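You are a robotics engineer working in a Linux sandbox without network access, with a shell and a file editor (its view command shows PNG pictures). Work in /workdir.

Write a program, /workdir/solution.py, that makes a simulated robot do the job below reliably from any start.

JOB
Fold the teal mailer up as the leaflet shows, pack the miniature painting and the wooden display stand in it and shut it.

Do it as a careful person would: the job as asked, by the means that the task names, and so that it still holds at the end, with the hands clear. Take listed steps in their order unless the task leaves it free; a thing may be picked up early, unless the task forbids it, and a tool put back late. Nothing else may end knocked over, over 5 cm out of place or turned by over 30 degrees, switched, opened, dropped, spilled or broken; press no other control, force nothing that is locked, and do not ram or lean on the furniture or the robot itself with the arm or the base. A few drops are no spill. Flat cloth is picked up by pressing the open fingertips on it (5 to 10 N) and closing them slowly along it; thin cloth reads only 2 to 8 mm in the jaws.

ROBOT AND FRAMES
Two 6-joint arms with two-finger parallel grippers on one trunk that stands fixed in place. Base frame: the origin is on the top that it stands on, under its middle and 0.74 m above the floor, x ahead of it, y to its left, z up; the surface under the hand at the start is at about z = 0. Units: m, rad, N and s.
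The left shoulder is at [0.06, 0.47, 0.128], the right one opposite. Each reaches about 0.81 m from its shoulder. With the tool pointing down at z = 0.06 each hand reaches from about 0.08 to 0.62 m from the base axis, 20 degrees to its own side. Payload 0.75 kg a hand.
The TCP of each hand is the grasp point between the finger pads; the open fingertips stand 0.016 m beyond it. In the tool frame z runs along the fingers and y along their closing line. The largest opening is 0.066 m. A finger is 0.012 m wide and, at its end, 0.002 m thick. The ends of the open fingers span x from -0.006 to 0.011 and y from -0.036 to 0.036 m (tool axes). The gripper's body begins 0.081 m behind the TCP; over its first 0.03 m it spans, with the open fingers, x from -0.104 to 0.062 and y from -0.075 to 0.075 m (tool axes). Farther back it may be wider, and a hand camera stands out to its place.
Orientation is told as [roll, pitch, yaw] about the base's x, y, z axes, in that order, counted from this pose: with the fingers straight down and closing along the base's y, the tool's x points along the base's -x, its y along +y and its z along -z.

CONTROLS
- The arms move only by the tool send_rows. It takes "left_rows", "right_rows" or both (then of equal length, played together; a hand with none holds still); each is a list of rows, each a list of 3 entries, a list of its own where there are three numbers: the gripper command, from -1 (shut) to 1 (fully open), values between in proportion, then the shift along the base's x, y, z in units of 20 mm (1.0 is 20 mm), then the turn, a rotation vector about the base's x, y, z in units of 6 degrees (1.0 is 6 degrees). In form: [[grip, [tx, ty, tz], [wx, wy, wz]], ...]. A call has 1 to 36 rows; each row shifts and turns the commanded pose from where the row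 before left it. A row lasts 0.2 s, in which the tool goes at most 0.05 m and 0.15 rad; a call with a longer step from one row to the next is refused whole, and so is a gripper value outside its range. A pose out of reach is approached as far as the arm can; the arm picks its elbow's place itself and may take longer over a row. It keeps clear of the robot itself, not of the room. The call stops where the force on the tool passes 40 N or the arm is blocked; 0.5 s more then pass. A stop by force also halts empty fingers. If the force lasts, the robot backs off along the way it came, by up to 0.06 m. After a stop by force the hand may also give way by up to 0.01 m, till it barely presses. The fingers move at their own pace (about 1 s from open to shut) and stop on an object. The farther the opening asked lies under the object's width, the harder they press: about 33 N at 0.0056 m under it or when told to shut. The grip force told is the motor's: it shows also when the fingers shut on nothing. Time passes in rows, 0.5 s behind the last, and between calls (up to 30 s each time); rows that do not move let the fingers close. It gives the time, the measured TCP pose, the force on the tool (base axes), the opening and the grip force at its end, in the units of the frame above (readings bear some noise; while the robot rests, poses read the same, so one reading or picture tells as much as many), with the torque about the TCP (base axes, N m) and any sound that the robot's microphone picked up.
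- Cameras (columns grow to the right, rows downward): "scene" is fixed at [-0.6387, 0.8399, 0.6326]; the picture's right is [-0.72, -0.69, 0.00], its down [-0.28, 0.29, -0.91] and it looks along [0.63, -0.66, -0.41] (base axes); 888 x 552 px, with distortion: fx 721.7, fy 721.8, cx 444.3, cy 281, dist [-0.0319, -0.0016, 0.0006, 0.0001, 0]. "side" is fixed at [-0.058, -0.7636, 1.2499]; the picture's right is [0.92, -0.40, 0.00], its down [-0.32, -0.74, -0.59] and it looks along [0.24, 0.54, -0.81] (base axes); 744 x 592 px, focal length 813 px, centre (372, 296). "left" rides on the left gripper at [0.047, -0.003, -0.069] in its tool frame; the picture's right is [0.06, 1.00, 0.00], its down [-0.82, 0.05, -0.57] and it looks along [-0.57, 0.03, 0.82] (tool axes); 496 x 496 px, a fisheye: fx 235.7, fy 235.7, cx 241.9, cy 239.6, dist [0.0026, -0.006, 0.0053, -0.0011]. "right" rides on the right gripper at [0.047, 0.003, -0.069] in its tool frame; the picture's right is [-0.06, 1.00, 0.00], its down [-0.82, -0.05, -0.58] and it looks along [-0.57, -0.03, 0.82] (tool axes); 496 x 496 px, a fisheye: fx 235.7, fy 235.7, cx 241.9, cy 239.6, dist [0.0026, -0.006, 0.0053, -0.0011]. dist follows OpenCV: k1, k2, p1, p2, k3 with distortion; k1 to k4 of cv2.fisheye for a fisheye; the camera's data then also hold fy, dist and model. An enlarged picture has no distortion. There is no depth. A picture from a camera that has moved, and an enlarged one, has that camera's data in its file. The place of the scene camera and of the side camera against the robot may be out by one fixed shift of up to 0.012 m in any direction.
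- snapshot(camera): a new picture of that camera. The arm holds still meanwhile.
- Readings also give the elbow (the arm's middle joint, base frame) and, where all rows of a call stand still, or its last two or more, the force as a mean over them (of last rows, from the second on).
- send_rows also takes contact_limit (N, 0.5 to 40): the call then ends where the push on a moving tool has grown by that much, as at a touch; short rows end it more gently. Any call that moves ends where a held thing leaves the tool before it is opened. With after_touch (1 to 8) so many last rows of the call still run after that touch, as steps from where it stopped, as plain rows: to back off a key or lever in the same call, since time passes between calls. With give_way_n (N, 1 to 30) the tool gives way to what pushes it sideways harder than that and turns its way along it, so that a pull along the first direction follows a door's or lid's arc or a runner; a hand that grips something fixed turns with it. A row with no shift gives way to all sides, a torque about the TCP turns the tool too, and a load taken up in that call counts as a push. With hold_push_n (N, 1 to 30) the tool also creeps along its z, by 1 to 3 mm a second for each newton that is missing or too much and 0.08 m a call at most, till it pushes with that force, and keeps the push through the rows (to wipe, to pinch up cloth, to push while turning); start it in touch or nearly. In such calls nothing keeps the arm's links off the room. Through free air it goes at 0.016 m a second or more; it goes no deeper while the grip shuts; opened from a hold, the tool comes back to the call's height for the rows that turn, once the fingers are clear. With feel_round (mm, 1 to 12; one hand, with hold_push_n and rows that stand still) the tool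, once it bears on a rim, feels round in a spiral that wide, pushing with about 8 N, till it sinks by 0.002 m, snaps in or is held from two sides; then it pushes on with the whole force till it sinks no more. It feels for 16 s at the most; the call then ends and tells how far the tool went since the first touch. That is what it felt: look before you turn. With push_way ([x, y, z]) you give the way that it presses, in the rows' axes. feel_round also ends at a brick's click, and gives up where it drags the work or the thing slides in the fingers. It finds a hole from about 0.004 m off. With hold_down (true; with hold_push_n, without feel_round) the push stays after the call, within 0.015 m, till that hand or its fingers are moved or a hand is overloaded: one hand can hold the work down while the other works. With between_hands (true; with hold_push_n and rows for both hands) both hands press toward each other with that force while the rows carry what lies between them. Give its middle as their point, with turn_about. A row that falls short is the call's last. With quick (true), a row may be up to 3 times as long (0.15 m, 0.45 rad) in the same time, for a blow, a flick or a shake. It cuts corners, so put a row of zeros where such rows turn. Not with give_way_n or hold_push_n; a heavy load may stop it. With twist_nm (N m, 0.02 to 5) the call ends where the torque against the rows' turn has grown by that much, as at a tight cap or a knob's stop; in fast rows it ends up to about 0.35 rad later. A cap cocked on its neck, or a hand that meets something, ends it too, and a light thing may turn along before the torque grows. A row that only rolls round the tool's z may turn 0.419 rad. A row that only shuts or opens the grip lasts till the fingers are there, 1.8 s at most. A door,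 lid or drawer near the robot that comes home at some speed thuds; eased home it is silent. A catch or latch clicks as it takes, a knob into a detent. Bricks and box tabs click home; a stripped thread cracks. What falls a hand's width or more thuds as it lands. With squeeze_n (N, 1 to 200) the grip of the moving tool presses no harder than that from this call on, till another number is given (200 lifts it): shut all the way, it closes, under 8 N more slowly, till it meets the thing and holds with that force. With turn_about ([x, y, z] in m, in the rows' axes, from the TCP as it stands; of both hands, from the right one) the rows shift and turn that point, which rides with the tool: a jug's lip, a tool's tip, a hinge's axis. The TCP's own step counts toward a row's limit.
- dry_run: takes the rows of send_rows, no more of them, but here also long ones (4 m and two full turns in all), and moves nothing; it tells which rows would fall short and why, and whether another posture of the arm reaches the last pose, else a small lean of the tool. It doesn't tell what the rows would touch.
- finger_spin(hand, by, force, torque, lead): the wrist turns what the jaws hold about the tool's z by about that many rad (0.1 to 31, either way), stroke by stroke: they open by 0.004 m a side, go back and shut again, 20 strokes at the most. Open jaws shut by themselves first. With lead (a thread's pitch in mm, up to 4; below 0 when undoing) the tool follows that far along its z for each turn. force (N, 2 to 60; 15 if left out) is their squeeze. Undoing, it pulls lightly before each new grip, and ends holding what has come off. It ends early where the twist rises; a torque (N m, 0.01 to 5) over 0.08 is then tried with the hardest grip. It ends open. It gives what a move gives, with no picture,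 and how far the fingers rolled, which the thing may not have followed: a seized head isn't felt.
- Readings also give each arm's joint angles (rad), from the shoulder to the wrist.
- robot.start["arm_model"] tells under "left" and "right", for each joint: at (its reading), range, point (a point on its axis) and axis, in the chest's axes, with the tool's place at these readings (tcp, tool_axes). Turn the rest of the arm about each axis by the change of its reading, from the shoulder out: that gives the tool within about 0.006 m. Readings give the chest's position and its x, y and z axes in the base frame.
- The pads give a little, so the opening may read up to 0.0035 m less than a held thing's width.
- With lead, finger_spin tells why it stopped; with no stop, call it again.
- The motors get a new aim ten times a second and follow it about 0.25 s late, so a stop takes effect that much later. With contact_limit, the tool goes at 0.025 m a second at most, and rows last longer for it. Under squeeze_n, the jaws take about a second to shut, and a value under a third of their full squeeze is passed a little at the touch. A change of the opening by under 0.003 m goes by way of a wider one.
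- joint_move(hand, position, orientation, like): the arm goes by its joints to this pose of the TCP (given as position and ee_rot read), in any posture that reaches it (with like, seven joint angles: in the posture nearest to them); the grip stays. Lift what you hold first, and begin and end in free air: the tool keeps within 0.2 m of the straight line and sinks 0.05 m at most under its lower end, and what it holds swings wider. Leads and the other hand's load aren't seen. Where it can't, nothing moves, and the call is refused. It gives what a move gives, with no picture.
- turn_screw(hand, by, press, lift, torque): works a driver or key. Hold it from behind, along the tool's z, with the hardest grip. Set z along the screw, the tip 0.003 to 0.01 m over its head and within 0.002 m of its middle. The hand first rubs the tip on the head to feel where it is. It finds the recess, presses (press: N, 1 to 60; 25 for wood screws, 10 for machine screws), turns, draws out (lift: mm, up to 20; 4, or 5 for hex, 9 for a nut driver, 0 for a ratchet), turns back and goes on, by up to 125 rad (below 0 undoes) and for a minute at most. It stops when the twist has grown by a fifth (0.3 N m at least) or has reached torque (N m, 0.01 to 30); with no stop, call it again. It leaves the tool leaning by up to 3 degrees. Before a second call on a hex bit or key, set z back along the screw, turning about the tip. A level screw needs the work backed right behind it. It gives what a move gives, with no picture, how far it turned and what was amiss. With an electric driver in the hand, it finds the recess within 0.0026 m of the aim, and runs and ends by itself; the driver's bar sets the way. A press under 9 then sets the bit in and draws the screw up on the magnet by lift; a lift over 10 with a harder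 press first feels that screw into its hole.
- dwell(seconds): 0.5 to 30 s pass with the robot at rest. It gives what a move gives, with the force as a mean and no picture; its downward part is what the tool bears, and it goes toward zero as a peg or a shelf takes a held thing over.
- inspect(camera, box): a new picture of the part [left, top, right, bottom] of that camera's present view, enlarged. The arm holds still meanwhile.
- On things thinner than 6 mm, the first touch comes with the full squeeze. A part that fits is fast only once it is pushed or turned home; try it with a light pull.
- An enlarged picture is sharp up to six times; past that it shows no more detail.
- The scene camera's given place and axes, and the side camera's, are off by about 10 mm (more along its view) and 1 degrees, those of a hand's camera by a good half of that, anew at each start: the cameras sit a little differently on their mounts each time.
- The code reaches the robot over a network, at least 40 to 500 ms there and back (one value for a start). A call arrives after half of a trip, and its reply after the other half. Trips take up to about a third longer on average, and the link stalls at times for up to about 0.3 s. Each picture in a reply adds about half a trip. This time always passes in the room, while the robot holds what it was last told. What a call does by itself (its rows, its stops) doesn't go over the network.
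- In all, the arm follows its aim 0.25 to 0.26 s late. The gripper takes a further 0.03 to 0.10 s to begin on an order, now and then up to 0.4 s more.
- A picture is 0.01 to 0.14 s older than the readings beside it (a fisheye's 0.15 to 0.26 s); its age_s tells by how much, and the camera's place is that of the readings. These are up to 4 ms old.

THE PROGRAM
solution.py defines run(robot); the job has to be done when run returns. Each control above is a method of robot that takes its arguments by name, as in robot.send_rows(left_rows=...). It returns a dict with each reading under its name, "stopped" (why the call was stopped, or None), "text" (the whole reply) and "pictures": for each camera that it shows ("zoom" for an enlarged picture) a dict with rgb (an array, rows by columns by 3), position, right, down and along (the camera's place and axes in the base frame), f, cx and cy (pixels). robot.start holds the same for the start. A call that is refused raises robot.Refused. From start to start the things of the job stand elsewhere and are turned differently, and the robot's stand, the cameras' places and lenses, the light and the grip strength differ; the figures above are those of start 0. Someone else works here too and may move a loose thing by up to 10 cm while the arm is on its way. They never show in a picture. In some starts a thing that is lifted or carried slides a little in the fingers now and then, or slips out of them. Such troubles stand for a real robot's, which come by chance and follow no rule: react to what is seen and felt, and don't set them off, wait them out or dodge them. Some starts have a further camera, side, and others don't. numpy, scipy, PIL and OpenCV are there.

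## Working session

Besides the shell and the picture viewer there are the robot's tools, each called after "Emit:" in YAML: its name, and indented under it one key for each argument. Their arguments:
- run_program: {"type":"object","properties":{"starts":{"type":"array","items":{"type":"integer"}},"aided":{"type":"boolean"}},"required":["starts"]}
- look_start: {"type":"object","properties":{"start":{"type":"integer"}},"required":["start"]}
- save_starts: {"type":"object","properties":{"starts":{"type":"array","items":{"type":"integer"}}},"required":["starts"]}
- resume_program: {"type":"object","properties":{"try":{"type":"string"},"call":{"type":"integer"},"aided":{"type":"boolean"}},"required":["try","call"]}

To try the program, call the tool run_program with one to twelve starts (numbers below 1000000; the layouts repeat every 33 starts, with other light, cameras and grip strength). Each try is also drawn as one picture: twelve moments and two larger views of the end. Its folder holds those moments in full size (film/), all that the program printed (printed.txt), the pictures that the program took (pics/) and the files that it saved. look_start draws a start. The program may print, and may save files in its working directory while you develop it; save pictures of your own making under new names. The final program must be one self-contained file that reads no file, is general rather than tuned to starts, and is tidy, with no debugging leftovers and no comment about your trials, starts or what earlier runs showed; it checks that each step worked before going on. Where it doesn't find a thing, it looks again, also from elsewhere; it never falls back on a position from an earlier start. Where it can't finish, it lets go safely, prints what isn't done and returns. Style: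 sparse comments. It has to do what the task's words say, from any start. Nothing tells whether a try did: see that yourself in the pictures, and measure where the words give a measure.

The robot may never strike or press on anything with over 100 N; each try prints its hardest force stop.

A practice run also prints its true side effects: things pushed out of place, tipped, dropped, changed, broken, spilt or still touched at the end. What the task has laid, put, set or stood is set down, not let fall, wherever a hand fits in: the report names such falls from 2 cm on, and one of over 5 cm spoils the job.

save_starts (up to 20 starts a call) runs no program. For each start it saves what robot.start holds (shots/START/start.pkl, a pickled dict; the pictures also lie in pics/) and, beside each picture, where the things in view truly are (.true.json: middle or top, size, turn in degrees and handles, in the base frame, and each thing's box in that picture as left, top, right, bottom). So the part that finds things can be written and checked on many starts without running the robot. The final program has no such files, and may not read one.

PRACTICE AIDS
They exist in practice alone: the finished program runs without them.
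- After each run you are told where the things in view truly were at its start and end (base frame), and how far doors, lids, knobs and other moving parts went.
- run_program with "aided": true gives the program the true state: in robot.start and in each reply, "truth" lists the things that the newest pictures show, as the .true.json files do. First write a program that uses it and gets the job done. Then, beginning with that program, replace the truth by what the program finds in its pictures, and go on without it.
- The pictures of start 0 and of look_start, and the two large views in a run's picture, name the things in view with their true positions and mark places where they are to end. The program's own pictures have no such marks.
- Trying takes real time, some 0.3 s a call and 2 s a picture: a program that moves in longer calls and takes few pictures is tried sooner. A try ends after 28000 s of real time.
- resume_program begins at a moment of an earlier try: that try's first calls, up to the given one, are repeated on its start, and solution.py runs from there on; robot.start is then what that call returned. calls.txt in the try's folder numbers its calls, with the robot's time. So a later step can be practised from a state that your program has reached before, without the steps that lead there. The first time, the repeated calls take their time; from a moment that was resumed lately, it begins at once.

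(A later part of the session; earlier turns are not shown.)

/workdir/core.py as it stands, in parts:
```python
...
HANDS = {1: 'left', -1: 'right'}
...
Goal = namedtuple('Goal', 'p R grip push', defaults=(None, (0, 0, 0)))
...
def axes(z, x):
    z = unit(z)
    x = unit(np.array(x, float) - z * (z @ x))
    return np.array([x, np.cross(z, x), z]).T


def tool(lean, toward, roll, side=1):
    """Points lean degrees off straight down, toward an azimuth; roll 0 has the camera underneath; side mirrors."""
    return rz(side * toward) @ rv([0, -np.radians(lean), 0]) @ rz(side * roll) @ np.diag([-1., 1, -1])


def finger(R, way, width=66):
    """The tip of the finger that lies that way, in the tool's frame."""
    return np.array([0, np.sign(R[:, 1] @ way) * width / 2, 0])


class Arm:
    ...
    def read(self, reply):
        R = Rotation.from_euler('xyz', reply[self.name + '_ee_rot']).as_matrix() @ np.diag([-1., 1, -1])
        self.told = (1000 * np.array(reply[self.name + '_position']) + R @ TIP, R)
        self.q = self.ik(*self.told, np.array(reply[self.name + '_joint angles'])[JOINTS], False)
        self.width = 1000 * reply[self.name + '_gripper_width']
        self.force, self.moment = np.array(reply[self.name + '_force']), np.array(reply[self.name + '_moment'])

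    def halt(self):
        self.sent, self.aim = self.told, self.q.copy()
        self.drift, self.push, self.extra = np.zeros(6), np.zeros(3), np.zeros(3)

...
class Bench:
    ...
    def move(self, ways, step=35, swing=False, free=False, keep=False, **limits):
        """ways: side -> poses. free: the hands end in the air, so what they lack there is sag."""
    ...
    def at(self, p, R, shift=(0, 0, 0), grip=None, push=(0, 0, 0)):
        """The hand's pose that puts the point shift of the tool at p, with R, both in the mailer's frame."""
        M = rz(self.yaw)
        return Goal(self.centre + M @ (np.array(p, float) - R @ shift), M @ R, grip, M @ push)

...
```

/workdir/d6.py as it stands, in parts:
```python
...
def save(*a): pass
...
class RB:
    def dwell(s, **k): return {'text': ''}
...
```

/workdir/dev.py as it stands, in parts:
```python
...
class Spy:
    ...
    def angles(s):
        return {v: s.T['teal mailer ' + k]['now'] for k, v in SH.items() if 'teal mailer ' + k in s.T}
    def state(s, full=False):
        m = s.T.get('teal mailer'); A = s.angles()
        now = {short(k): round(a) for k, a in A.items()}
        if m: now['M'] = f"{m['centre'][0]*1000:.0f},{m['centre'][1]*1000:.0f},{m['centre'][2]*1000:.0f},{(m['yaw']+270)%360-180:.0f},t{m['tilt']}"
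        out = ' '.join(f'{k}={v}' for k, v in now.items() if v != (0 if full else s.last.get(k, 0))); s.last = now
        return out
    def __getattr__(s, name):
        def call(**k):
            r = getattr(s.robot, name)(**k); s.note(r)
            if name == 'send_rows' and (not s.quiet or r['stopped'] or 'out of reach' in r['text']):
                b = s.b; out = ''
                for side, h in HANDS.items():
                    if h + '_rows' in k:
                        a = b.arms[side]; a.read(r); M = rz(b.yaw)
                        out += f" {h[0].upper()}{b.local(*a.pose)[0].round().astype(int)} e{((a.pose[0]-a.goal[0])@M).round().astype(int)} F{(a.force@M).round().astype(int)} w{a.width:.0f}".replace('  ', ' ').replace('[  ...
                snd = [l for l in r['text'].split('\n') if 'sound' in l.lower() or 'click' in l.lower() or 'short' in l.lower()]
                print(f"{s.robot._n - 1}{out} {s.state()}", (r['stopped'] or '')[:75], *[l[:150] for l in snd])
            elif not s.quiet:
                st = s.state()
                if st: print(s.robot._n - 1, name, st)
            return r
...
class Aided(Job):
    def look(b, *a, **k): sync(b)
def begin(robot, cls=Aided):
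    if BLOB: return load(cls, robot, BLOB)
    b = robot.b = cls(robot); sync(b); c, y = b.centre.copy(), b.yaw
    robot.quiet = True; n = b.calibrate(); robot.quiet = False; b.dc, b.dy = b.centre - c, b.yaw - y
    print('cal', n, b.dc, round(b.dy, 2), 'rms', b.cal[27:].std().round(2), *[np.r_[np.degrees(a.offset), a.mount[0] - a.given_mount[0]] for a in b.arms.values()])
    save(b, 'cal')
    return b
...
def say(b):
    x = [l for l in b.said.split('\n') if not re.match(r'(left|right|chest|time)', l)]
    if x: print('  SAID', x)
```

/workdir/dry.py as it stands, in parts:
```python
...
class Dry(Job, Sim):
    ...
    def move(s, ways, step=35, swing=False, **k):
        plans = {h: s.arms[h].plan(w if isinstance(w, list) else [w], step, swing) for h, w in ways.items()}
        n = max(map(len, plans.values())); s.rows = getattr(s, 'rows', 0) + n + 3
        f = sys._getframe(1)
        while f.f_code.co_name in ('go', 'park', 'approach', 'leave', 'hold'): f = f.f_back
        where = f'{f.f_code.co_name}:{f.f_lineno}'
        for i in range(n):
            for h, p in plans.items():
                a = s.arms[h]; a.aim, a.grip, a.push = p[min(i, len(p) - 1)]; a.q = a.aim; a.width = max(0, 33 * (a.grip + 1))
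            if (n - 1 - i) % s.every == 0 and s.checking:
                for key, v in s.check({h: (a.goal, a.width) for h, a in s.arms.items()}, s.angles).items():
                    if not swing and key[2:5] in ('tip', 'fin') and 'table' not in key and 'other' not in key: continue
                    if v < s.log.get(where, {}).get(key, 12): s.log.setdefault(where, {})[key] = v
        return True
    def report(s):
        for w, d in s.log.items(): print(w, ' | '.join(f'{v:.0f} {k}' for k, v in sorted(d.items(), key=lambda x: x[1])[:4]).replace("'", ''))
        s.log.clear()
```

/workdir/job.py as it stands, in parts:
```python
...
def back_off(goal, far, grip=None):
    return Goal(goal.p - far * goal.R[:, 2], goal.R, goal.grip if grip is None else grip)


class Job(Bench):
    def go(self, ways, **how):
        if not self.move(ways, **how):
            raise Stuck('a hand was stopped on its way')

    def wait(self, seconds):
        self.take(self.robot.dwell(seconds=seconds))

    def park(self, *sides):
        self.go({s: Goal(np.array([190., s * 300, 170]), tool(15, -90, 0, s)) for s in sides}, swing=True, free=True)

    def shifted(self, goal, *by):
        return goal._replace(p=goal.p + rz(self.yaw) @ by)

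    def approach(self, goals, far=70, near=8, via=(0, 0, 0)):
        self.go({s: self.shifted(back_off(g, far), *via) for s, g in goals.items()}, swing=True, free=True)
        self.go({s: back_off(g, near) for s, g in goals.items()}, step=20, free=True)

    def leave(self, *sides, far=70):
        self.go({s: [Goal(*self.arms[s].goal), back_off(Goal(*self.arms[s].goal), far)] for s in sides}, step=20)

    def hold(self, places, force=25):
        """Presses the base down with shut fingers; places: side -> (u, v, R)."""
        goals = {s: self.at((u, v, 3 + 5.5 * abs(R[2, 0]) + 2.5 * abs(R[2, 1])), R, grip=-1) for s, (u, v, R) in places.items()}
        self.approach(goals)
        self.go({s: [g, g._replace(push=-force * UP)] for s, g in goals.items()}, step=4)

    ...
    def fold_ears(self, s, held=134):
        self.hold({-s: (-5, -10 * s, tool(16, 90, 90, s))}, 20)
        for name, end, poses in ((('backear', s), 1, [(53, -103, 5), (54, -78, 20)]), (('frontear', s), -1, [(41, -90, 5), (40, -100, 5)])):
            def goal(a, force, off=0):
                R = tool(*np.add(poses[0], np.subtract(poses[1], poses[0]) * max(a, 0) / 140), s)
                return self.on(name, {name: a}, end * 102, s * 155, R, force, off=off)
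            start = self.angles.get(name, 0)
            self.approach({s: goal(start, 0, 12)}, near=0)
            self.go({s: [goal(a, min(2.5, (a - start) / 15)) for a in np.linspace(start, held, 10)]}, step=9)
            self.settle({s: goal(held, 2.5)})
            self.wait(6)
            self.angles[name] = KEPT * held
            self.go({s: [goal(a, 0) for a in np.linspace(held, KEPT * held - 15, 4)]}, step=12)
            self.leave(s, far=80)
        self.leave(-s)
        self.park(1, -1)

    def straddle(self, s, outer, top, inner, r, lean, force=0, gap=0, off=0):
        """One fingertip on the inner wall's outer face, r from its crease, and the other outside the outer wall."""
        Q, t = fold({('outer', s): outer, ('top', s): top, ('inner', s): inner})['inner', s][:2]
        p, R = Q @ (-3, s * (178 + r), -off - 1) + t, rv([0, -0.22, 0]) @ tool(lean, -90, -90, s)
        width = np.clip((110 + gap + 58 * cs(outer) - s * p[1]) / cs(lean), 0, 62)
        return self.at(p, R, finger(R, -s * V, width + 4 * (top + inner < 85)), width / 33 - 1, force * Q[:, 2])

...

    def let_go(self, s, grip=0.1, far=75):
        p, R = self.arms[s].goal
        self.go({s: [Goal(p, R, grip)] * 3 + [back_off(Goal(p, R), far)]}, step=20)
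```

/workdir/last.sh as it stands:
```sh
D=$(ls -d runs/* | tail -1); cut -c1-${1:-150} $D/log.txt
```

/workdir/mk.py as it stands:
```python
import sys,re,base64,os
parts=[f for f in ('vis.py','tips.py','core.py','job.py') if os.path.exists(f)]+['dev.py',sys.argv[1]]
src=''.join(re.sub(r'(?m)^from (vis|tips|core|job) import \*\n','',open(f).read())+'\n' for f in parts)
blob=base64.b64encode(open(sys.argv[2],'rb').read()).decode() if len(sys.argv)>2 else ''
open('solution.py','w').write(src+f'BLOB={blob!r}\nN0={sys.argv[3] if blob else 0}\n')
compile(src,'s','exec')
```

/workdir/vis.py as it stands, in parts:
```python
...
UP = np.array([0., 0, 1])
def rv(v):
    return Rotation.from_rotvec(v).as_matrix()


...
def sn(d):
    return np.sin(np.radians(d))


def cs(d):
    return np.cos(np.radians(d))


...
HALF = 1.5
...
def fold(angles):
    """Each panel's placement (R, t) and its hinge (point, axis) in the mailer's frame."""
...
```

```bash
cd /workdir && cat > t24.py <<'EOF'
def main(robot):
    b = begin(robot); print(robot.state(True)); s = 1
    b.centre = b.centre + (-4, 0, 0)
    g = lambda *a, **k: b.straddle(s, *a, **k)
    for way in ([g(90, 102, 30, 30, 3, 3)], [g(90, 100, 45, 44, 0, 2)], [g(90, 99, 58, 54, 0, 2)]):
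        b.go({s: way}, step=5)
    b.look(); save(b, 'rolled')
    def pinch(w, lean=0, down=0): return b.at((-3, s * (110 - max(w, 10) / 2), 12), rv([0, -0.22, 0]) @ tool(lean, -90, -90, s), grip=w / 33 - 1, push=-down * UP)
    for w in (24, 18, 12, 0, 9, 12, 15):
        b.go({s: [pinch(w)] * 3}); say(b)
    b.go({s: [pinch(30)] * 4})
EOF
python3 mk.py t24.py runs/060_start23/trained.pkl 196
```

```text
(no output)
```

Emit:
resume_program:
  try: "060_start23"
  call: 196
  aided: true

```text
start 23: the program ran to its end; ended at 483 s after 11 calls; force stops 0; side effects: cw orange was pushed out of place; mailer right back ear is still touched; picture: runs/061_start23/film.png
truly, at the start (base frame, m): teal mailer middle [0.217, 0.042, 0.002], turned -84.0 degrees; miniature painting middle [0.35, 0.441, 0.008], turned 47.0 degrees; teal mailer inside top [0.221, 0.042, 0.003], turned -84.0 degrees; wooden display stand middle [0.066, -0.298, 0.008], turned -8.0 degrees; teal mailer right back ear middle [0.326, -0.083, 0.002], turned to 0.0 degrees (shut 90.0, open 0.0); teal mailer right lid wing middle [0.423, -0.059, 0.002], turned to 0.0 degrees (shut 90.0, open 0.0); teal mailer right outer wall middle [0.23, -0.098, 0.002], turned to 0.0 degrees (shut 90.0, open 0.0); teal mailer right wall top middle [0.233, -0.132, 0.002], turned to 0.0 degrees (shut 90.0, open 0.0); teal mailer back wall middle [0.314, 0.051, 0.002], turned to -0.0 degrees (shut 90.0, open 0.0); teal mailer right inner wall middle [0.237, -0.166, 0.002], turned to 0.0 degrees (shut 90.0, open 0.0); orange colour block middle [0.338, -0.24, 0.008], turned -7.0 degrees; teal mailer lid middle [0.41, 0.06, 0.002], turned to -0.0 degrees (shut 90.0, open 0.0);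 teal mailer right front ear middle [0.133, -0.102, 0.002], turned to -0.0 degrees (shut 90.0, open 0.0); teal mailer left back ear middle [0.3, 0.185, 0.002], turned to 0.0 degrees (shut 90.0, open 0.0); teal mailer tuck flap middle [0.503, 0.069, 0.002], turned to -0.0 degrees (shut 90.0, open 0.0); teal mailer left outer wall middle [0.203, 0.181, 0.002], turned to 0.0 degrees (shut 90.0, open 0.0)
truly, at the end (base frame, m): teal mailer middle [0.245, 0.005, 0.002], turned -88.0 degrees; miniature painting middle [0.35, 0.441, 0.008], turned 47.0 degrees; teal mailer inside top [0.249, 0.005, 0.003], turned -88.0 degrees; wooden display stand middle [0.066, -0.298, 0.008], turned -8.0 degrees; teal mailer left inner wall middle [0.242, 0.106, 0.035], turned to 99.1 degrees (shut 90.0, open 0.0); teal mailer left outer wall middle [0.241, 0.113, 0.033], turned to 89.6 degrees (shut 90.0, open 0.0); teal mailer right back ear middle [0.287, -0.105, 0.033], turned to 78.5 degrees (shut 90.0, open 0.0); teal mailer left front ear middle [0.203, 0.109, 0.034], turned to 89.6 degrees (shut 90.0, open 0.0); teal mailer left wall top middle [0.242, 0.11, 0.065], turned to 80.2 degrees (shut 90.0, open 0.0); teal mailer left back ear middle [0.279, 0.111, 0.033], turned to 89.6 degrees (shut 90.0, open 0.0); teal mailer right outer wall middle [0.249, -0.135, 0.002], turned to 0.1 degrees (shut 90.0, open 0.0); teal mailer right front ear middle [0.209, -0.107, 0.034], turned to 78.3 degrees (shut 90.0, open 0.0); teal mailer right wall top middle [0.25, -0.17, 0.002], turned to -0.0 degrees (shut 90.0, open 0.0); teal mailer right inner wall middle [0.252, -0.204, 0.002], turned to -0.0 degrees (shut 90.0, open 0.0); teal mailer right lid wing middle [0.322, -0.113, 0.131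], turned to 0.0 degrees (shut 90.0, open 0.0); teal mailer front wall middle [0.177, 0.003, 0.033], turned to 86.5 degrees (shut 90.0, open 0.0)
truly, parts that move: teal mailer right back ear turns from 90 (shut) to 0 (open) degrees: 0 at the start, 0 to 84.2 on the way, 78.5 at the end; teal mailer right lid wing turns from 90 (shut) to 0 (open) degrees: 0 at the start, 0 to 0 on the way, 0 at the end; teal mailer right outer wall turns from 90 (shut) to 0 (open) degrees: 0 at the start, 0 to 0.3 on the way, 0.1 at the end; teal mailer right wall top turns from 90 (shut) to 0 (open) degrees: 0 at the start, 0 to 0 on the way, -0 at the end; teal mailer back wall turns from 90 (shut) to 0 (open) degrees: -0 at the start, -0 to 92 on the way, 87.9 at the end; teal mailer right inner wall turns from 90 (shut) to 0 (open) degrees: 0 at the start, 0 to 0 on the way, -0 at the end; teal mailer lid turns from 90 (shut) to 0 (open) degrees: -0 at the start, -1.3 to -0 on the way, -1.3 at the end; teal mailer right front ear turns from 90 (shut) to 0 (open) degrees: -0 at the start, -0 to 78.7 on the way, 78.3 at the end
```

```bash
cd /workdir && sh last.sh 200
```

```text
F=79 B=88 Lid=-1 lfe=90 lbe=90 lo=90 lt=100 li=22 lw=-3 rfe=78 rbe=84 M=247,-6,2,4,t0
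1 L[-2 94 45] e[1 0 1] F[-1 2 4] w32 li=33 rbe=77 M=244,7,2,1,t0 
2 L[-2 92 29] e[1 0 1] F[-1 1 3] w36 F=86 lt=99 li=46 
3 L[-2 94 15] e[1 0 1] F[1 -2 3] w32 li=59 M=245,7,2,1,t0 
SAVED rolled call 199 F=86 B=88 Lid=-1 lfe=90 lbe=90 lo=90 lt=99 li=59 lw=-3 rfe=78 rbe=77 M=245,7,2,1,t0
4 L[2 97 14] e[5 -1 2] F[2 0 10] w27 lo=89 lt=98 li=63 
5 L[1 100 15] e[4 -1 3] F[2 -5 0] w20 lt=81 li=87 rbe=78 M=245,6,2,1,t0 
6 L[0 102 15] e[3 -2 3] F[2 -6 2] w14 lo=90 lt=71 li=104 M=245,6,2,2,t0 
7 L[0 104 15] e[3 -1 3] F[2 -6 1] w8 li=109 rbe=79 M=245,5,2,2,t0 
8 L[0 104 15] e[3 -1 3] F[0 -1 0] w9 lt=80 li=101 
9 L[-1 103 16] e[2 -1 4] F[-1 4 0] w12 li=99 rbe=78 
10 L[-2 103 12] e[1 1 0] F[-1 3 0] w15  
11 L[-3 95 13] e[0 0 1] F[-1 4 0] w30  
```

```bash
cd /workdir && tail -5 runs/061_start23/calls.txt | cut -c1-200; grep -il click runs/*/calls.txt runs/*/log.txt runs/*/printed.txt; cat > t25.py <<'EOF'
def main(robot):
    b = begin(robot); print(robot.state(True)); s = 1
    for a in b.arms.values(): a.read(robot.start); a.halt()
    b.arms[1].grip = -0.1; b.look(); print(sorted(robot.start.keys()))
    b.let_go(1, far=80); b.let_go(-1); b.park(1, -1); robot.snapshot(camera='scene'); b.look(); save(b, 'locked')
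    for u in (0,):
        def r(z, f=0): return b.at((u, 102, z), tool(10, 90, 90), grip=-1, push=-f * UP)
        b.approach({1: r(80)}, 40, 0)
        for f in (5, 15, 25, 32):
            b.move({1: r(66, f)}, step=4); say(b)
        b.said = robot.dwell(seconds=4)['text']; say(b)
        b.go({1: r(80)}); b.leave(1)
    b.park(1); robot.snapshot(camera='scene'); b.wait(10); robot.snapshot(camera='scene')
EOF
python3 mk.py t25.py runs/061_start23/rolled.pkl 207
```

```text
203 477.5 s send_rows
204 479.1 s send_rows
205 480.4 s send_rows
206 481.6 s send_rows
207 483.1 s send_rows
```

Emit:
resume_program:
  try: "061_start23"
  call: 207
  aided: true

```text
start 23: the program ran to its end; ended at 523 s after 17 calls; force stops 1, the hardest at 42 N; side effects: cw orange was pushed out of place; picture: runs/062_start23/film.png
truly, at the start (base frame, m): teal mailer middle [0.217, 0.042, 0.002], turned -84.0 degrees; miniature painting middle [0.35, 0.441, 0.008], turned 47.0 degrees; teal mailer inside top [0.221, 0.042, 0.003], turned -84.0 degrees; wooden display stand middle [0.066, -0.298, 0.008], turned -8.0 degrees; teal mailer right back ear middle [0.326, -0.083, 0.002], turned to 0.0 degrees (shut 90.0, open 0.0); teal mailer right lid wing middle [0.423, -0.059, 0.002], turned to 0.0 degrees (shut 90.0, open 0.0); teal mailer right outer wall middle [0.23, -0.098, 0.002], turned to 0.0 degrees (shut 90.0, open 0.0); teal mailer right wall top middle [0.233, -0.132, 0.002], turned to 0.0 degrees (shut 90.0, open 0.0); teal mailer back wall middle [0.314, 0.051, 0.002], turned to -0.0 degrees (shut 90.0, open 0.0); teal mailer right inner wall middle [0.237, -0.166, 0.002], turned to 0.0 degrees (shut 90.0, open 0.0); orange colour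 block middle [0.338, -0.24, 0.008], turned -7.0 degrees; teal mailer lid middle [0.41, 0.06, 0.002], turned to -0.0 degrees (shut 90.0, open 0.0); teal mailer right front ear middle [0.133, -0.102, 0.002], turned to -0.0 degrees (shut 90.0, open 0.0); teal mailer left back ear middle [0.3, 0.185, 0.002], turned to 0.0 degrees (shut 90.0, open 0.0); teal mailer tuck flap middle [0.503, 0.069, 0.002], turned to -0.0 degrees (shut 90.0, open 0.0); teal mailer left outer wall middle [0.203, 0.181, 0.002], turned to 0.0 degrees (shut 90.0, open 0.0)
truly, at the end (base frame, m): teal mailer middle [0.245, 0.006, 0.002], turned -88.0 degrees; miniature painting middle [0.35, 0.441, 0.008], turned 47.0 degrees; teal mailer inside top [0.249, 0.006, 0.003], turned -88.0 degrees; wooden display stand middle [0.066, -0.298, 0.008], turned -8.0 degrees; teal mailer left lid wing middle [0.315, 0.129, 0.131], turned to -2.8 degrees (shut 90.0, open 0.0); teal mailer right inner wall middle [0.251, -0.203, 0.002], turned to -0.0 degrees (shut 90.0, open 0.0); teal mailer left wall top middle [0.241, 0.111, 0.064], turned to 93.7 degrees (shut 90.0, open 0.0); teal mailer right lid wing middle [0.321, -0.112, 0.131], turned to 0.0 degrees (shut 90.0, open 0.0); teal mailer right wall top middle [0.25, -0.168, 0.002], turned to 0.0 degrees (shut 90.0, open 0.0); teal mailer left front ear middle [0.203, 0.11, 0.034], turned to 89.6 degrees (shut 90.0, open 0.0); teal mailer left outer wall middle [0.241, 0.115, 0.033], turned to 89.6 degrees (shut 90.0, open 0.0); orange colour block middle [0.351, -0.257, 0.008], turned 25.0 degrees; teal mailer right front ear middle [0.209, -0.106, 0.034], turned to 78.3 degrees (shut 90.0, open 0.0); teal mailer left inner wall middle [0.241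, 0.108, 0.033], turned to 85.6 degrees (shut 90.0, open 0.0); teal mailer right outer wall middle [0.249, -0.134, 0.002], turned to 0.1 degrees (shut 90.0, open 0.0); teal mailer left back ear middle [0.279, 0.113, 0.033], turned to 89.6 degrees (shut 90.0, open 0.0)
truly, parts that move: teal mailer right back ear turns from 90 (shut) to 0 (open) degrees: 0 at the start, 0 to 83.8 on the way, 78.6 at the end; teal mailer right lid wing turns from 90 (shut) to 0 (open) degrees: 0 at the start, 0 to 0 on the way, 0 at the end; teal mailer right outer wall turns from 90 (shut) to 0 (open) degrees: 0 at the start, 0 to 0.3 on the way, 0.1 at the end; teal mailer right wall top turns from 90 (shut) to 0 (open) degrees: 0 at the start, 0 to 0 on the way, 0 at the end; teal mailer back wall turns from 90 (shut) to 0 (open) degrees: -0 at the start, -0 to 87.9 on the way, 87.4 at the end; teal mailer right inner wall turns from 90 (shut) to 0 (open) degrees: 0 at the start, 0 to 0 on the way, -0 at the end; teal mailer lid turns from 90 (shut) to 0 (open) degrees: -0 at the start, -0.8 to -0 on the way, -0.8 at the end; teal mailer right front ear turns from 90 (shut) to 0 (open) degrees: -0 at the start, -0 to 78.5 on the way, 78.3 at the end
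```

```bash
cd /workdir && sh last.sh 600
```

```text
F=86 B=88 Lid=-1 lfe=90 lbe=90 lo=90 lt=80 li=99 lw=-3 rfe=78 rbe=78 M=245,5,2,2,t0
['arm_model', 'chest axes', 'chest position', "left joints allow a turn about the tool's z of", 'left_ee_rot', 'left_elbow', 'left_force', 'left_grasp_force', 'left_gripper_width', 'left_joint angles', 'left_mean force', 'left_moment', 'left_position', 'pictures', 'right_ee_rot', 'right_elbow', 'right_force', 'right_grasp_force', 'right_gripper_width', 'right_joint angles', 'right_mean force', 'right_moment', 'right_position', 'stopped', 'text', 'time', 'truth']
1 L[-18 93 93] e[1 -5 3] F[0 0 -3] w36 B=87 rbe=79  heard: click, click
2 R[ 6 -115 104] e[1 4 5] F[0 0 -3] w36  
3 L[-45 292 174] e[1 -4 4] F[2 -2 1] w36 R[-63 -301 176] e[3 3 6] F[3 2 2] w36  
SAVED locked call 211 F=86 B=87 Lid=-1 lfe=90 lbe=90 lo=90 lt=80 li=99 lw=-3 rfe=78 rbe=79 M=245,5,2,2,t0
5 L[-1 95 120] e[-1 0 0] F[-1 5 -1] w0  
6 L[0 101 80] e[0 -1 0] F[0 -1 1] w0  
7 L[0 102 68] e[0 0 2] F[-1 0 14] w0 lt=87 li=93 
8 L[0 102 66] e[0 0 0] F[-1 0 21] w0 lt=94 li=86 
9 L[0 102 66] e[0 0 0] F[0 -4 36] w0  
10 L[0 102 66] e[0 0 0] F[1 -1 2] w0 M=245,6,2,2,t0 stopped in row 2 (left hand): the force on the tool passed its limit at 42 
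  SAID ['stops so far: 1, the hardest at 42 N', 'stopped in row 2 (left hand): the force on the tool passed its limit at 42 N (the readings are from after the stop); the commanded pose is now the measured one']
  SAID ['stops so far: 1, the hardest at 42 N']
12 L[1 100 85] e[1 -2 5] F[0 -1 -3] w0  
13 L[2 87 154] e[2 -3 5] F[0 1 -2] w0  
14 L[-44 293 177] e[2 -3 7] F[2 -2 2] w0  
```

```bash
cd /workdir && python3 - <<'EOF'
s=open('job.py').read()
a=s.index("    def straddle(")
s=s[:a]+'''    def let_go(self, s, grip=0.1, far=75):
        p, R = self.arms[s].goal
        self.go({s: [Goal(p, R, grip)] * 3 + [back_off(Goal(p, R), far)]}, step=20)

    def across(self, name, angles, u, v, R, grip, push=0):
        """The goal that has the fingertips on both faces of a panel, with the tool as near to R as that allows."""
        Q, t = fold({**self.angles, **angles})[name][:2]
        n = Q[:, 2]
        R = axes(R[:, 2] - n * (n @ R[:, 2]), R[:, 0] - n * (n @ R[:, 0]))
        return self.at(Q @ (u, v, HALF) + t, R, grip=grip, push=-push * UP)

    def raise_side(self, s):
        """The far hand tilts the blank by its front wall, so that the near one gets a finger under the side flap."""
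        def wall(a, grip, push=0):
            return self.across('front', {'front': a}, -112, -35 * s, tool(14, 90, 0, s), grip, push)

        def flap(a, r, z=0):
            R = tool(46, -90 + a / 9, 90, s)
            return self.at((-25, s * (108.3 + r * cs(a)), r * sn(a) + z), R, finger(R, s * V, 40), 40 / 33 - 1)
        front = self.angles['front']
        self.go({-s: back_off(wall(front, 0), 50), s: flap(0, 148, 50)}, swing=True, free=True)
        self.go({-s: wall(front, 0), s: flap(0, 148, 5)}, step=20, free=True)
        self.go({-s: wall(front, -1)})
        self.go({-s: self.shifted(wall(front, -1), 0, 0, 28)}, step=10)
        self.go({s: flap(0, 119, 5)}, step=10)
        self.go({-s: [wall(front, -1), wall(88, -1, 18)]}, step=8)
        self.go({s: [flap(a, 116) for a in np.linspace(15, 88, 6)]}, step=9)
        self.wait(4)
        self.go({s: [flap(70, 116), flap(45, 116), flap(33, 116), flap(28, 160)]}, step=14)
        self.let_go(-s)
        self.angles.update({'front': 86, ('outer', s): 44})
        self.park(1, -1)

    def straddle(self, s, outer, top, inner, r, lean, force=0, gap=0, off=0):
        """One fingertip on the inner wall's outer face, r from its crease, and the other outside the outer wall."""
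        Q, t = fold({('outer', s): outer, ('top', s): top, ('inner', s): inner})['inner', s][:2]
        p, R = Q @ (0, s * (178 + r), -off - 1) + t, rv([0, -0.22, 0]) @ tool(lean, -90, -90, s)
        width = np.clip((110 + gap + 58 * cs(outer) - s * p[1]) / cs(lean), 0, 62)
        return self.at(p, R, finger(R, -s * V, width + 4 * (top + inner < 85)), width / 33 - 1, force * Q[:, 2])

    def roll_side(self, s):
        """Rolls the top and the inner wall over the ears; the far hand keeps the back wall upright or the blank still."""
        ear = ('backear', -s)

        def pin(a, grip=-1, push=0):
            return self.across(ear, {'back': a}, 94, -s * 147, tool(22, 0, 180), grip, push)

        def roll(*way):
            self.go({s: [self.straddle(s, *w) for w in way]}, step=6)
        pinned = self.angles.get(('outer', -s), 0) < 80
        if pinned:
            back = self.angles['back']
            self.approach({-s: pin(back, 0.1)}, 75, 0)
            self.go({-s: pin(back)})
            self.go({-s: [pin(a, push=4) for a in np.linspace(back, 90, 4)[1:]] + [pin(90, push=14)]}, step=4)
            sunk = (self.arms[-s].pose[0] - pin(92).p)[2]
            self.go({-s: self.shifted(pin(77), 0, 0, sunk)}, step=6)
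        else:
            self.hold({-s: (0, -45 * s, tool(18, 90, 180, s))}, 20)
        outer = self.angles['outer', s]
        self.approach({s: self.straddle(s, outer - 4, 0, 0, 58, 16, 0, 60, 22)}, 10, 0, (0, 20 * s, 0))
        roll((outer, 0, 0, 56, 16, 1, 60, 4), (60, 3, 3, 52, 16, 2, 60, 2), (78, 5, 5, 46, 16, 2, 60), (89, 10, 9, 38, 16, 3, 60),
             (90, 36, 13, 36, 16, 4, 20))
        if pinned:
            self.go({-s: self.shifted(pin(87), 0, 0, sunk)}, step=6)
        roll((90, 60, 12, 36, 16, 3, 4), (90, 85, 12, 35, 13, 3), (90, 104, 12, 34, 8, 3))
        self.wait(4)
        roll((90, 102, 30, 38, 3, 3), (90, 100, 45, 46, 0, 2), (90, 99, 58, 54, 0, 2))
        self.lock_side(s)
        self.let_go(-s) if pinned else self.leave(-s)
        self.park(1, -1)

    def lock_side(self, s):
        """Pinches the inner wall's foot over the slots and eases off, so that its tabs drop in."""
        def pinch(width, z=14, down=0):
            R = rv([0, -0.22, 0]) @ tool(0, -90, -90, s)
            return self.at((0, s * (110 - max(width, 10) / 2), z), R, grip=width / 33 - 1, push=-down * UP)
        self.go({s: [pinch(w) for w in (26, 22, 18, 14, 10, 5, 0, 0, 0)]})
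        self.go({s: [pinch(6.5)] * 3})
        self.go({s: [pinch(6.5, 12, 20)] * 3})
        self.go({s: [pinch(9.6, 11)] * 3})
        self.go({s: [pinch(13)] * 3})
        self.let_go(s, -0.1, 80)
'''
open('job.py','w').write(s)
EOF
cat > t26.py <<'EOF'
def main(robot):
    b = begin(robot); b.look(); print(robot.state(True))
    for s in (1, -1):
        robot.quiet = s > 0; b.raise_side(s); robot.snapshot(camera='scene'); b.look(); save(b, 'raised%d' % s); robot.quiet = False
        b.roll_side(s); robot.snapshot(camera='scene'); b.look(); save(b, 'locked%d' % s)
EOF
cat > d6.py <<'EOF'
from dry import *
class RB:
    def dwell(s, **k): return {'text': ''}
for pose in ((241, 7, 4), (235, 20, -10)):
  b = Dry(*pose); b.robot = RB(); b.checking = False; b.park(1, -1); b.checking = True
  b.angles = {'front': 82, 'back': 64, ('wing', 1): 21, **{(n, s): 78 for n in ('frontear', 'backear') for s in HANDS}}
  for s in (1, -1):
    b.raise_side(s); b.roll_side(s); b.angles.update({'back': 87, **{(n, s): 90 for n in ('outer', 'top', 'inner', 'frontear', 'backear')}}); b.report(); print()
EOF
python3 d6.py; python3 mk.py t26.py runs/053_start23/ears.pkl 154
```

```text
roll_side:213 -2 R tip+1 (backear, -1)

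roll_side:211 -12 L rail (wing, 1) | -6 L rail lid | -0 L fin-1 (wing, 1) | -0 L rail tuck
roll_side:213 -9 L rail (wing, 1) | -6 L rail lid | 1 L fin+1 (top, 1) | 1 L fin+1 (inner, 1)
roll:201 -9 L rail (wing, 1) | -6 L rail lid
lock_side:230 -9 L rail (wing, 1) | -6 L rail lid
lock_side:231 -9 L rail (wing, 1) | -6 L rail lid
lock_side:232 -9 L rail (wing, 1) | -6 L rail lid
lock_side:233 -9 L rail (wing, 1) | -6 L rail lid
lock_side:234 -9 L rail (wing, 1) | -6 L rail lid
let_go:155 -9 L rail (wing, 1) | -6 L rail lid
roll_side:222 -12 L rail (wing, 1) | -6 L rail lid | -0 L rail tuck
roll_side:223 -6 L rail (wing, 1) | -2 L rail lid | 0 L rail tuck | 2 L fin-1 (wing, 1)

roll_side:213 -2 R tip+1 (backear, -1)

raise_side:173 6 R wrist shoulder
raise_side:174 4 R wrist shoulder
raise_side:175 4 R wrist shoulder
raise_side:176 4 R wrist shoulder
raise_side:177 11 R wrist shoulder
raise_side:179 6 R joint
raise_side:181 6 R joint
roll_side:211 -12 L rail (wing, 1) | -6 L rail lid | -0 L rail tuck | 9 L fin-1 (wing, 1)
roll_side:213 -9 L rail (wing, 1) | -6 L rail lid | 1 L fin+1 (top, 1) | 1 L fin+1 (inner, 1)
roll:201 -9 L rail (wing, 1) | -6 L rail lid
lock_side:230 -9 L rail (wing, 1) | -6 L rail lid
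lock_side:231 -9 L rail (wing, 1) | -6 L rail lid
lock_side:232 -9 L rail (wing, 1) | -6 L rail lid
lock_side:233 -9 L rail (wing, 1) | -6 L rail lid
lock_side:234 -9 L rail (wing, 1) | -6 L rail lid
let_go:155 -9 L rail (wing, 1) | -6 L rail lid
roll_side:222 -12 L rail (wing, 1) | -6 L rail lid | -0 L rail tuck
roll_side:223 -12 L rail (wing, 1) | 0 L rail lid | 3 L rail tuck
```

```bash
cd /workdir && python3 - <<'EOF'
s=open('job.py').read()
s=s.replace("""            self.hold({-s: (0, -45 * s, tool(18, 90, 180, s))}, 20)
""","""            self.hold_wall(-s)
""")
s=s.replace("self.let_go(-s) if pinned else self.leave(-s)","self.let_go(-s)")
s=s.replace("    def roll_side(self, s):",'''    def hold_wall(self, s, force=12):
        wall = self.at((-15, s * 105, 38), rv([0, -0.22, 0]) @ tool(0, -90, -90, s), grip=0.1)
        self.approach({s: wall}, 60, 0)
        self.go({s: wall._replace(grip=-1)})
        self.go({s: wall._replace(grip=-1, push=-force * UP)})

    def roll_side(self, s):''')
open('job.py','w').write(s)
s=open('dry.py').read()
s=s.replace("'leave', 'hold')","'leave', 'hold', 'let_go', 'hold_wall')")
open('dry.py','w').write(s)
EOF
python3 d6.py; python3 mk.py t26.py runs/053_start23/ears.pkl 154
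```

```text
roll_side:219 -2 R tip+1 (backear, -1)

roll_side:219 -4 L tip+1 (inner, 1) | -4 L tip-1 (outer, 1) | -3 L fin+1 (top, 1) | -1 L tip+1 (frontear, 1)

roll_side:219 -2 R tip+1 (backear, -1)

raise_side:173 6 R wrist shoulder
raise_side:174 4 R wrist shoulder
raise_side:175 4 R wrist shoulder
raise_side:176 4 R wrist shoulder
raise_side:177 11 R wrist shoulder
raise_side:179 6 R joint
raise_side:181 6 R joint
roll_side:219 -4 L tip+1 (inner, 1) | -4 L tip-1 (outer, 1) | -3 L fin+1 (top, 1) | -1 L tip+1 (frontear, 1)
```

Emit:
resume_program:
  try: "053_start23"
  call: 154
  aided: true

```text
start 23: the program ran to its end; ended at 532 s after 64 calls; force stops 0; side effects: cw orange was pushed out of place; picture: runs/063_start23/film.png
truly, at the start (base frame, m): teal mailer middle [0.217, 0.042, 0.002], turned -84.0 degrees; miniature painting middle [0.35, 0.441, 0.008], turned 47.0 degrees; teal mailer inside top [0.221, 0.042, 0.003], turned -84.0 degrees; wooden display stand middle [0.066, -0.298, 0.008], turned -8.0 degrees; teal mailer right back ear middle [0.326, -0.083, 0.002], turned to 0.0 degrees (shut 90.0, open 0.0); teal mailer right lid wing middle [0.423, -0.059, 0.002], turned to 0.0 degrees (shut 90.0, open 0.0); teal mailer right outer wall middle [0.23, -0.098, 0.002], turned to 0.0 degrees (shut 90.0, open 0.0); teal mailer right wall top middle [0.233, -0.132, 0.002], turned to 0.0 degrees (shut 90.0, open 0.0); teal mailer back wall middle [0.314, 0.051, 0.002], turned to -0.0 degrees (shut 90.0, open 0.0); teal mailer right inner wall middle [0.237, -0.166, 0.002], turned to 0.0 degrees (shut 90.0, open 0.0); orange colour block middle [0.338, -0.24, 0.008], turned -7.0 degrees; teal mailer lid middle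 [0.41, 0.06, 0.002], turned to -0.0 degrees (shut 90.0, open 0.0); teal mailer right front ear middle [0.133, -0.102, 0.002], turned to -0.0 degrees (shut 90.0, open 0.0); teal mailer left back ear middle [0.3, 0.185, 0.002], turned to 0.0 degrees (shut 90.0, open 0.0); teal mailer tuck flap middle [0.503, 0.069, 0.002], turned to -0.0 degrees (shut 90.0, open 0.0); teal mailer left outer wall middle [0.203, 0.181, 0.002], turned to 0.0 degrees (shut 90.0, open 0.0)
truly, at the end (base frame, m): teal mailer middle [0.241, 0.009, 0.002], turned -88.0 degrees; miniature painting middle [0.35, 0.441, 0.008], turned 47.0 degrees; teal mailer inside top [0.245, 0.009, 0.003], turned -88.0 degrees; wooden display stand middle [0.066, -0.298, 0.008], turned -8.0 degrees; teal mailer left lid wing middle [0.292, 0.111, 0.133], turned to 81.0 degrees (shut 90.0, open 0.0); teal mailer left wall top middle [0.239, 0.114, 0.065], turned to 82.9 degrees (shut 90.0, open 0.0); teal mailer right lid wing middle [0.321, -0.109, 0.131], turned to 0.0 degrees (shut 90.0, open 0.0); teal mailer left front ear middle [0.2, 0.113, 0.034], turned to 89.6 degrees (shut 90.0, open 0.0); teal mailer left outer wall middle [0.239, 0.118, 0.033], turned to 89.6 degrees (shut 90.0, open 0.0); teal mailer right wall top middle [0.244, -0.096, 0.065], turned to 81.9 degrees (shut 90.0, open 0.0); teal mailer left inner wall middle [0.239, 0.111, 0.034], turned to 96.4 degrees (shut 90.0, open 0.0); orange colour block middle [0.361, -0.272, 0.008], turned 27.0 degrees; teal mailer left back ear middle [0.277, 0.115, 0.034], turned to 89.6 degrees (shut 90.0, open 0.0); teal mailer right front ear middle [0.206, -0.097, 0.034], turned to 89.6 degrees (shut 90.0, open 0.0); teal mailer right outer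 wall middle [0.244, -0.099, 0.033], turned to 89.6 degrees (shut 90.0, open 0.0); teal mailer right inner wall middle [0.244, -0.092, 0.034], turned to 97.4 degrees (shut 90.0, open 0.0)
truly, parts that move: teal mailer right back ear turns from 90 (shut) to 0 (open) degrees: 0 at the start, 0 to 91.3 on the way, 89.6 at the end; teal mailer right lid wing turns from 90 (shut) to 0 (open) degrees: 0 at the start, 0 to 0 on the way, 0 at the end; teal mailer right outer wall turns from 90 (shut) to 0 (open) degrees: 0 at the start, 0 to 90.4 on the way, 89.6 at the end; teal mailer right wall top turns from 90 (shut) to 0 (open) degrees: 0 at the start, 0 to 98.8 on the way, 81.9 at the end; teal mailer back wall turns from 90 (shut) to 0 (open) degrees: -0 at the start, -0 to 92 on the way, 85.9 at the end; teal mailer right inner wall turns from 90 (shut) to 0 (open) degrees: 0 at the start, 0 to 109.2 on the way, 97.4 at the end; teal mailer lid turns from 90 (shut) to 0 (open) degrees: -0 at the start, -0.4 to 0.4 on the way, -0.4 at the end; teal mailer right front ear turns from 90 (shut) to 0 (open) degrees: -0 at the start, -0 to 90 on the way, 89.6 at the end
```

```bash
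cd /workdir && sh last.sh 170
```

```text
F=82 B=64 lfe=77 lbe=78 lw=21 rfe=79 rbe=79 M=241,7,2,4,t0
SAVED raised1 call 166 F=87 B=64 lfe=84 lbe=78 lo=45 lt=1 li=1 lw=21 rfe=79 rbe=79 M=240,7,2,3,t0
13 R[12 -125 113] e[-3 -1 -1] F[-2 -3 -1] w36  
14 R[44 -114 45] e[2 0 1] F[0 1 2] w36  
15 R[43 -114 44] e[2 0 -1] F[0 1 3] w2 rbe=78 M=242,8,2,2,t0 
16 R[25 -114 24] e[0 -1 -5] F[0 -1 9] w2 B=92 
17 R[32 -115 32] e[-1 -2 -2] F[1 3 0] w2 B=88 rbe=77 ro=2 M=251,9,11,1,t4 
18 L[-2 245 76] e[0 -1 1] F[0 -1 2] w0 lfe=83 lo=42 rbe=78 
19 L[-1 223 65] e[-1 0 0] F[-1 4 0] w0 lbe=84 
20 L[0 107 86] e[-1 0 -1] F[-4 9 3] w53 lfe=90 lbe=90 lo=90 lt=5 li=2 lw=91 rfe=78 rbe=91 ro=1 M=254,-20,3,7,t2 
21 R[43 -129 27] e[16 -16 0] F[0 -12 5] w2 lw=92 M=251,-20,2,8,t0 
22 L[2 90 47] e[1 0 0] F[0 4 3] w40 lt=99 li=22 lw=86 rbe=81 ro=0 M=239,2,2,5,t0 
23 dwell li=21 lw=88 rbe=82 M=239,3,2,5,t0
24 L[2 95 16] e[2 1 1] F[0 -1 4] w30 F=86 li=58 rbe=80 M=239,6,2,4,t0 
25 L[2 104 17] e[2 -1 3] F[1 -2 0] w8 lt=71 li=110 lw=87 rbe=81 M=240,5,2,4,t0 
26 L[2 105 17] e[2 0 3] F[1 -2 0] w8  
27 L[2 105 15] e[2 0 3] F[-1 0 27] w8 lt=80 li=100 lw=88  heard: click, click
28 L[0 108 6] e[0 3 -5] F[0 1 -1] w10 lt=82 li=98 rbe=79 M=239,9,2,3,t0 
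29 L[2 106 10] e[2 2 -4] F[0 1 -3] w14 li=97 lw=91 M=239,8,2,3,t0 
30 L[-17 103 90] e[1 -1 -2] F[0 0 -3] w30 lw=82 rbe=78 M=242,10,2,2,t0 
31 R[ 0 -119 96] e[0 1 -1] F[-1 1 -2] w36 lw=81 
32 L[-35 294 170] e[1 0 0] F[2 -2 0] w30 R[-65 -304 171] e[1 1 1] F[1 1 2] w36  
SAVED locked1 call 187 F=86 B=88 lfe=90 lbe=90 lo=90 lt=82 li=97 lw=81 rfe=78 rbe=78 M=242,10,2,2,t0
34 L[-74 47 94] e[-1 0 -1] F[-1 3 -1] w32 R[-26 -244 63] e[-1 -1 -1] F[1 0 2] w40  
35 L[-71 35 47] e[-1 0 1] F[0 0 2] w32 R[-25 -242 19] e[0 0 0] F[1 1 2] w40  
36 L[-70 37 44] e[-1 2 -3] F[-1 2 1] w2 M=240,10,2,2,t0 
37 L[-70 35 73] e[0 0 -2] F[-1 -1 -4] w2 M=241,8,30,2,t0 
38 R[-26 -212 20] e[-1 1 1] F[-2 -2 1] w40 M=241,8,31,2,t0 
39 L[-69 36 44] e[-1 1 -3] F[-2 4 16] w2 ro=6 rt=3 ri=2 M=242,9,2,2,t0 
40 R[-22 -99 129] e[0 -1 -1] F[-3 -4 -1] w40 rfe=89 rbe=89 ro=84 rt=7 ri=6 
41 dwell ro=85 rt=6
42 R[-24 -235 90] e[1 1 0] F[3 3 -1] w40 B=86 rfe=83 ro=45 rt=1 ri=1 
43 L[-69 53 118] e[2 -1 -1] F[0 -3 -2] w36  
44 L[-43 291 170] e[1 0 0] F[2 -2 1] w36 R[-63 -308 171] e[0 1 1] F[-2 0 -2] w40  
SAVED raised-1 call 199 F=86 B=86 lfe=90 lbe=90 lo=90 lt=82 li=97 lw=81 rfe=83 rbe=89 ro=45 rt=1 ri=1 M=242,9,2,2,t0
46 L[-28 104 97] e[1 -1 0] F[-1 1 0] w36  
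47 L[-15 106 39] e[0 1 1] F[0 -1 2] w36  
48 L[-15 106 38] e[0 1 0] F[-1 -1 7] w8 li=98 M=242,8,2,2,t0 
49 L[-15 105 38] e[0 0 0] F[-1 2 18] w8  
50 R[-2 -246 75] e[0 0 0] F[1 0 3] w0 ro=44 
51 R[ 0 -224 65] e[0 -1 -1] F[-2 -2 0] w0 rbe=83 
52 R[ 2 -106 85] e[0 0 -3] F[-1 -6 1] w53 rfe=90 rbe=90 ro=90 rt=39 ri=13 
53 R[3 -91 48] e[2 -1 0] F[-1 -5 6] w40 rt=99 ri=17 
54 dwell ri=18 M=242,9,2,2,t0
55 R[3 -95 14] e[3 -1 -1] F[2 1 2] w35 rt=98 ri=56 
56 R[ 3 -106 16] e[3 -1 2] F[2 2 -1] w9 lt=83 rt=71 ri=109 
57 R[ 3 -106 16] e[3 -1 2] F[1 2 -1] w9  
58 R[ 3 -106 13] e[3 -1 1] F[1 -1 21] w9 rt=80 ri=100  heard: click, click
59 R[-1 -106 6] e[-1 -1 -5] F[0 0 -1] w9 rt=82 ri=99 
60 R[ 1 -104 10] e[1 -1 -4] F[0 -2 -3] w14 ri=97 
61 R[-17 -102 91] e[0 2 -1] F[1 1 -3] w30  
62 L[-30 105 110] e[1 0 -1] F[0 -1 -2] w36 li=96 M=241,9,2,2,t0 
63 L[-43 292 170] e[1 0 0] F[2 -2 0] w36 R[-61 -307 170] e[2 1 0] F[2 2 0] w30  
SAVED locked-1 call 218 F=86 B=86 lfe=90 lbe=90 lo=90 lt=83 li=96 lw=81 rfe=90 rbe=90 ro=90 rt=82 ri=97 M=241,9,2,2,t0
```

```bash
cd /workdir && python3 - <<'EOF'
s=open('job.py').read()
s=s.replace("""        def pin(a, grip=-1, push=0):
            return self.across(ear, {'back': a}, 94, -s * 147, tool(22, 0, 180), grip, push)
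""","""        def pin(a, grip=-1, push=0, lean=22):
            return self.across(ear, {'back': a}, 94, -s * 147, tool(lean, 0, 180), grip, push)

        def tip_back(a):
            self.go({-s: self.shifted(pin(a, lean=a - 70), 0, 0, sunk)}, step=6)
""")
s=s.replace("self.go({-s: self.shifted(pin(77), 0, 0, sunk)}, step=6)","tip_back(76)").replace("self.go({-s: self.shifted(pin(87), 0, 0, sunk)}, step=6)","tip_back(87)")
s=s.replace("""        self.go({s: [pinch(6.5)] * 3})
        self.go({s: [pinch(6.5, 12, 20)] * 3})
        self.go({s: [pinch(9.6, 11)] * 3})
        self.go({s: [pinch(13)] * 3})
""","""        self.go({s: [pinch(6.5)] * 3 + [pinch(6.5, 13, 20)] * 3})
        self.go({s: [pinch(7.5, 13, 10), pinch(9.6, 13), pinch(9.6, 13), pinch(13), pinch(13)]})
""")
open('job.py','w').write(s)
EOF
cat > t26.py <<'EOF'
def main(robot):
    b = begin(robot); b.look(); print(robot.state(True))
    for s in (1, -1):
        robot.quiet = s < 0
        if s < 0: b.raise_side(s); robot.snapshot(camera='scene'); b.look(); save(b, 'raised%d' % s)
        b.roll_side(s); robot.snapshot(camera='scene'); b.look(); save(b, 'locked%d' % s)
EOF
python3 - <<'EOF'
s=open('/workdir/dev.py').read()
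s=s.replace("or 'out of reach' in r['text']):","or 'out of reach' in r['text'] or 'heard' in r['text']):").replace("if 'sound' in l.lower() or 'click' in l.lower()","if 'heard' in l.lower()")
open('/workdir/dev.py','w').write(s)
EOF
python3 mk.py t26.py runs/063_start23/raised1.pkl 166
```

```text
(no output)
```

Emit:
resume_program:
  try: "063_start23"
  call: 166
  aided: true

```text
start 23: the program ran to its end; ended at 538 s after 48 calls; force stops 0; side effects: none; picture: runs/064_start23/film.png
truly, at the start (base frame, m): teal mailer middle [0.217, 0.042, 0.002], turned -84.0 degrees; miniature painting middle [0.35, 0.441, 0.008], turned 47.0 degrees; teal mailer inside top [0.221, 0.042, 0.003], turned -84.0 degrees; wooden display stand middle [0.066, -0.298, 0.008], turned -8.0 degrees; teal mailer right back ear middle [0.326, -0.083, 0.002], turned to 0.0 degrees (shut 90.0, open 0.0); teal mailer right lid wing middle [0.423, -0.059, 0.002], turned to 0.0 degrees (shut 90.0, open 0.0); teal mailer right outer wall middle [0.23, -0.098, 0.002], turned to 0.0 degrees (shut 90.0, open 0.0); teal mailer right wall top middle [0.233, -0.132, 0.002], turned to 0.0 degrees (shut 90.0, open 0.0); teal mailer back wall middle [0.314, 0.051, 0.002], turned to -0.0 degrees (shut 90.0, open 0.0); teal mailer right inner wall middle [0.237, -0.166, 0.002], turned to 0.0 degrees (shut 90.0, open 0.0); orange colour block middle [0.338, -0.24, 0.008], turned -7.0 degrees; teal mailer lid middle [0.41, 0.06, 0.002], turned to -0.0 degrees (shut 90.0, open 0.0); teal mailer right front ear middle [0.133, -0.102, 0.002], turned to -0.0 degrees (shut 90.0, open 0.0); teal mailer left back ear middle [0.3, 0.185, 0.002], turned to 0.0 degrees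 (shut 90.0, open 0.0); teal mailer tuck flap middle [0.503, 0.069, 0.002], turned to -0.0 degrees (shut 90.0, open 0.0); teal mailer left outer wall middle [0.203, 0.181, 0.002], turned to 0.0 degrees (shut 90.0, open 0.0)
truly, at the end (base frame, m): teal mailer middle [0.234, 0.006, 0.002], turned -85.0 degrees; miniature painting middle [0.35, 0.441, 0.008], turned 47.0 degrees; teal mailer inside top [0.238, 0.006, 0.003], turned -85.0 degrees; wooden display stand middle [0.066, -0.298, 0.008], turned -8.0 degrees; teal mailer left lid wing middle [0.292, 0.13, 0.131], turned to 19.6 degrees (shut 90.0, open 0.0); teal mailer left wall top middle [0.225, 0.111, 0.065], turned to 80.8 degrees (shut 90.0, open 0.0); teal mailer right lid wing middle [0.32, -0.108, 0.131], turned to 0.0 degrees (shut 90.0, open 0.0); teal mailer right wall top middle [0.242, -0.099, 0.065], turned to 81.5 degrees (shut 90.0, open 0.0); teal mailer left outer wall middle [0.225, 0.114, 0.033], turned to 89.6 degrees (shut 90.0, open 0.0); orange colour block middle [0.349, -0.256, 0.008], turned 22.0 degrees; teal mailer left front ear middle [0.187, 0.107, 0.034], turned to 89.6 degrees (shut 90.0, open 0.0); teal mailer left inner wall middle [0.225, 0.107, 0.035], turned to 98.4 degrees (shut 90.0, open 0.0); teal mailer left back ear middle [0.264, 0.114, 0.034], turned to 89.6 degrees (shut 90.0, open 0.0); teal mailer right front ear middle [0.204, -0.102, 0.034], turned to 89.6 degrees (shut 90.0, open 0.0); teal mailer right outer wall middle [0.243, -0.102, 0.033], turned to 89.6 degrees (shut 90.0, open 0.0); teal mailer right inner wall middle [0.242, -0.095, 0.035], turned to 97.8 degrees (shut 90.0, open 0.0)
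truly, parts that move: teal mailer right back ear turns from 90 (shut) to 0 (open) degrees: 0 at the start, 0 to 90 on the way, 89.6 at the end; teal mailer right lid wing turns from 90 (shut) to 0 (open) degrees: 0 at the start, 0 to 0 on the way, 0 at the end; teal mailer right outer wall turns from 90 (shut) to 0 (open) degrees: 0 at the start, 0 to 90.4 on the way, 89.6 at the end; teal mailer right wall top turns from 90 (shut) to 0 (open) degrees: 0 at the start, 0 to 98.8 on the way, 81.5 at the end; teal mailer back wall turns from 90 (shut) to 0 (open) degrees: -0 at the start, -0 to 90.4 on the way, 86 at the end; teal mailer right inner wall turns from 90 (shut) to 0 (open) degrees: 0 at the start, 0 to 110.3 on the way, 97.8 at the end; teal mailer lid turns from 90 (shut) to 0 (open) degrees: -0 at the start, -0.4 to 0.4 on the way, -0.4 at the end; teal mailer right front ear turns from 90 (shut) to 0 (open) degrees: -0 at the start, -0 to 90 on the way, 89.6 at the end
```

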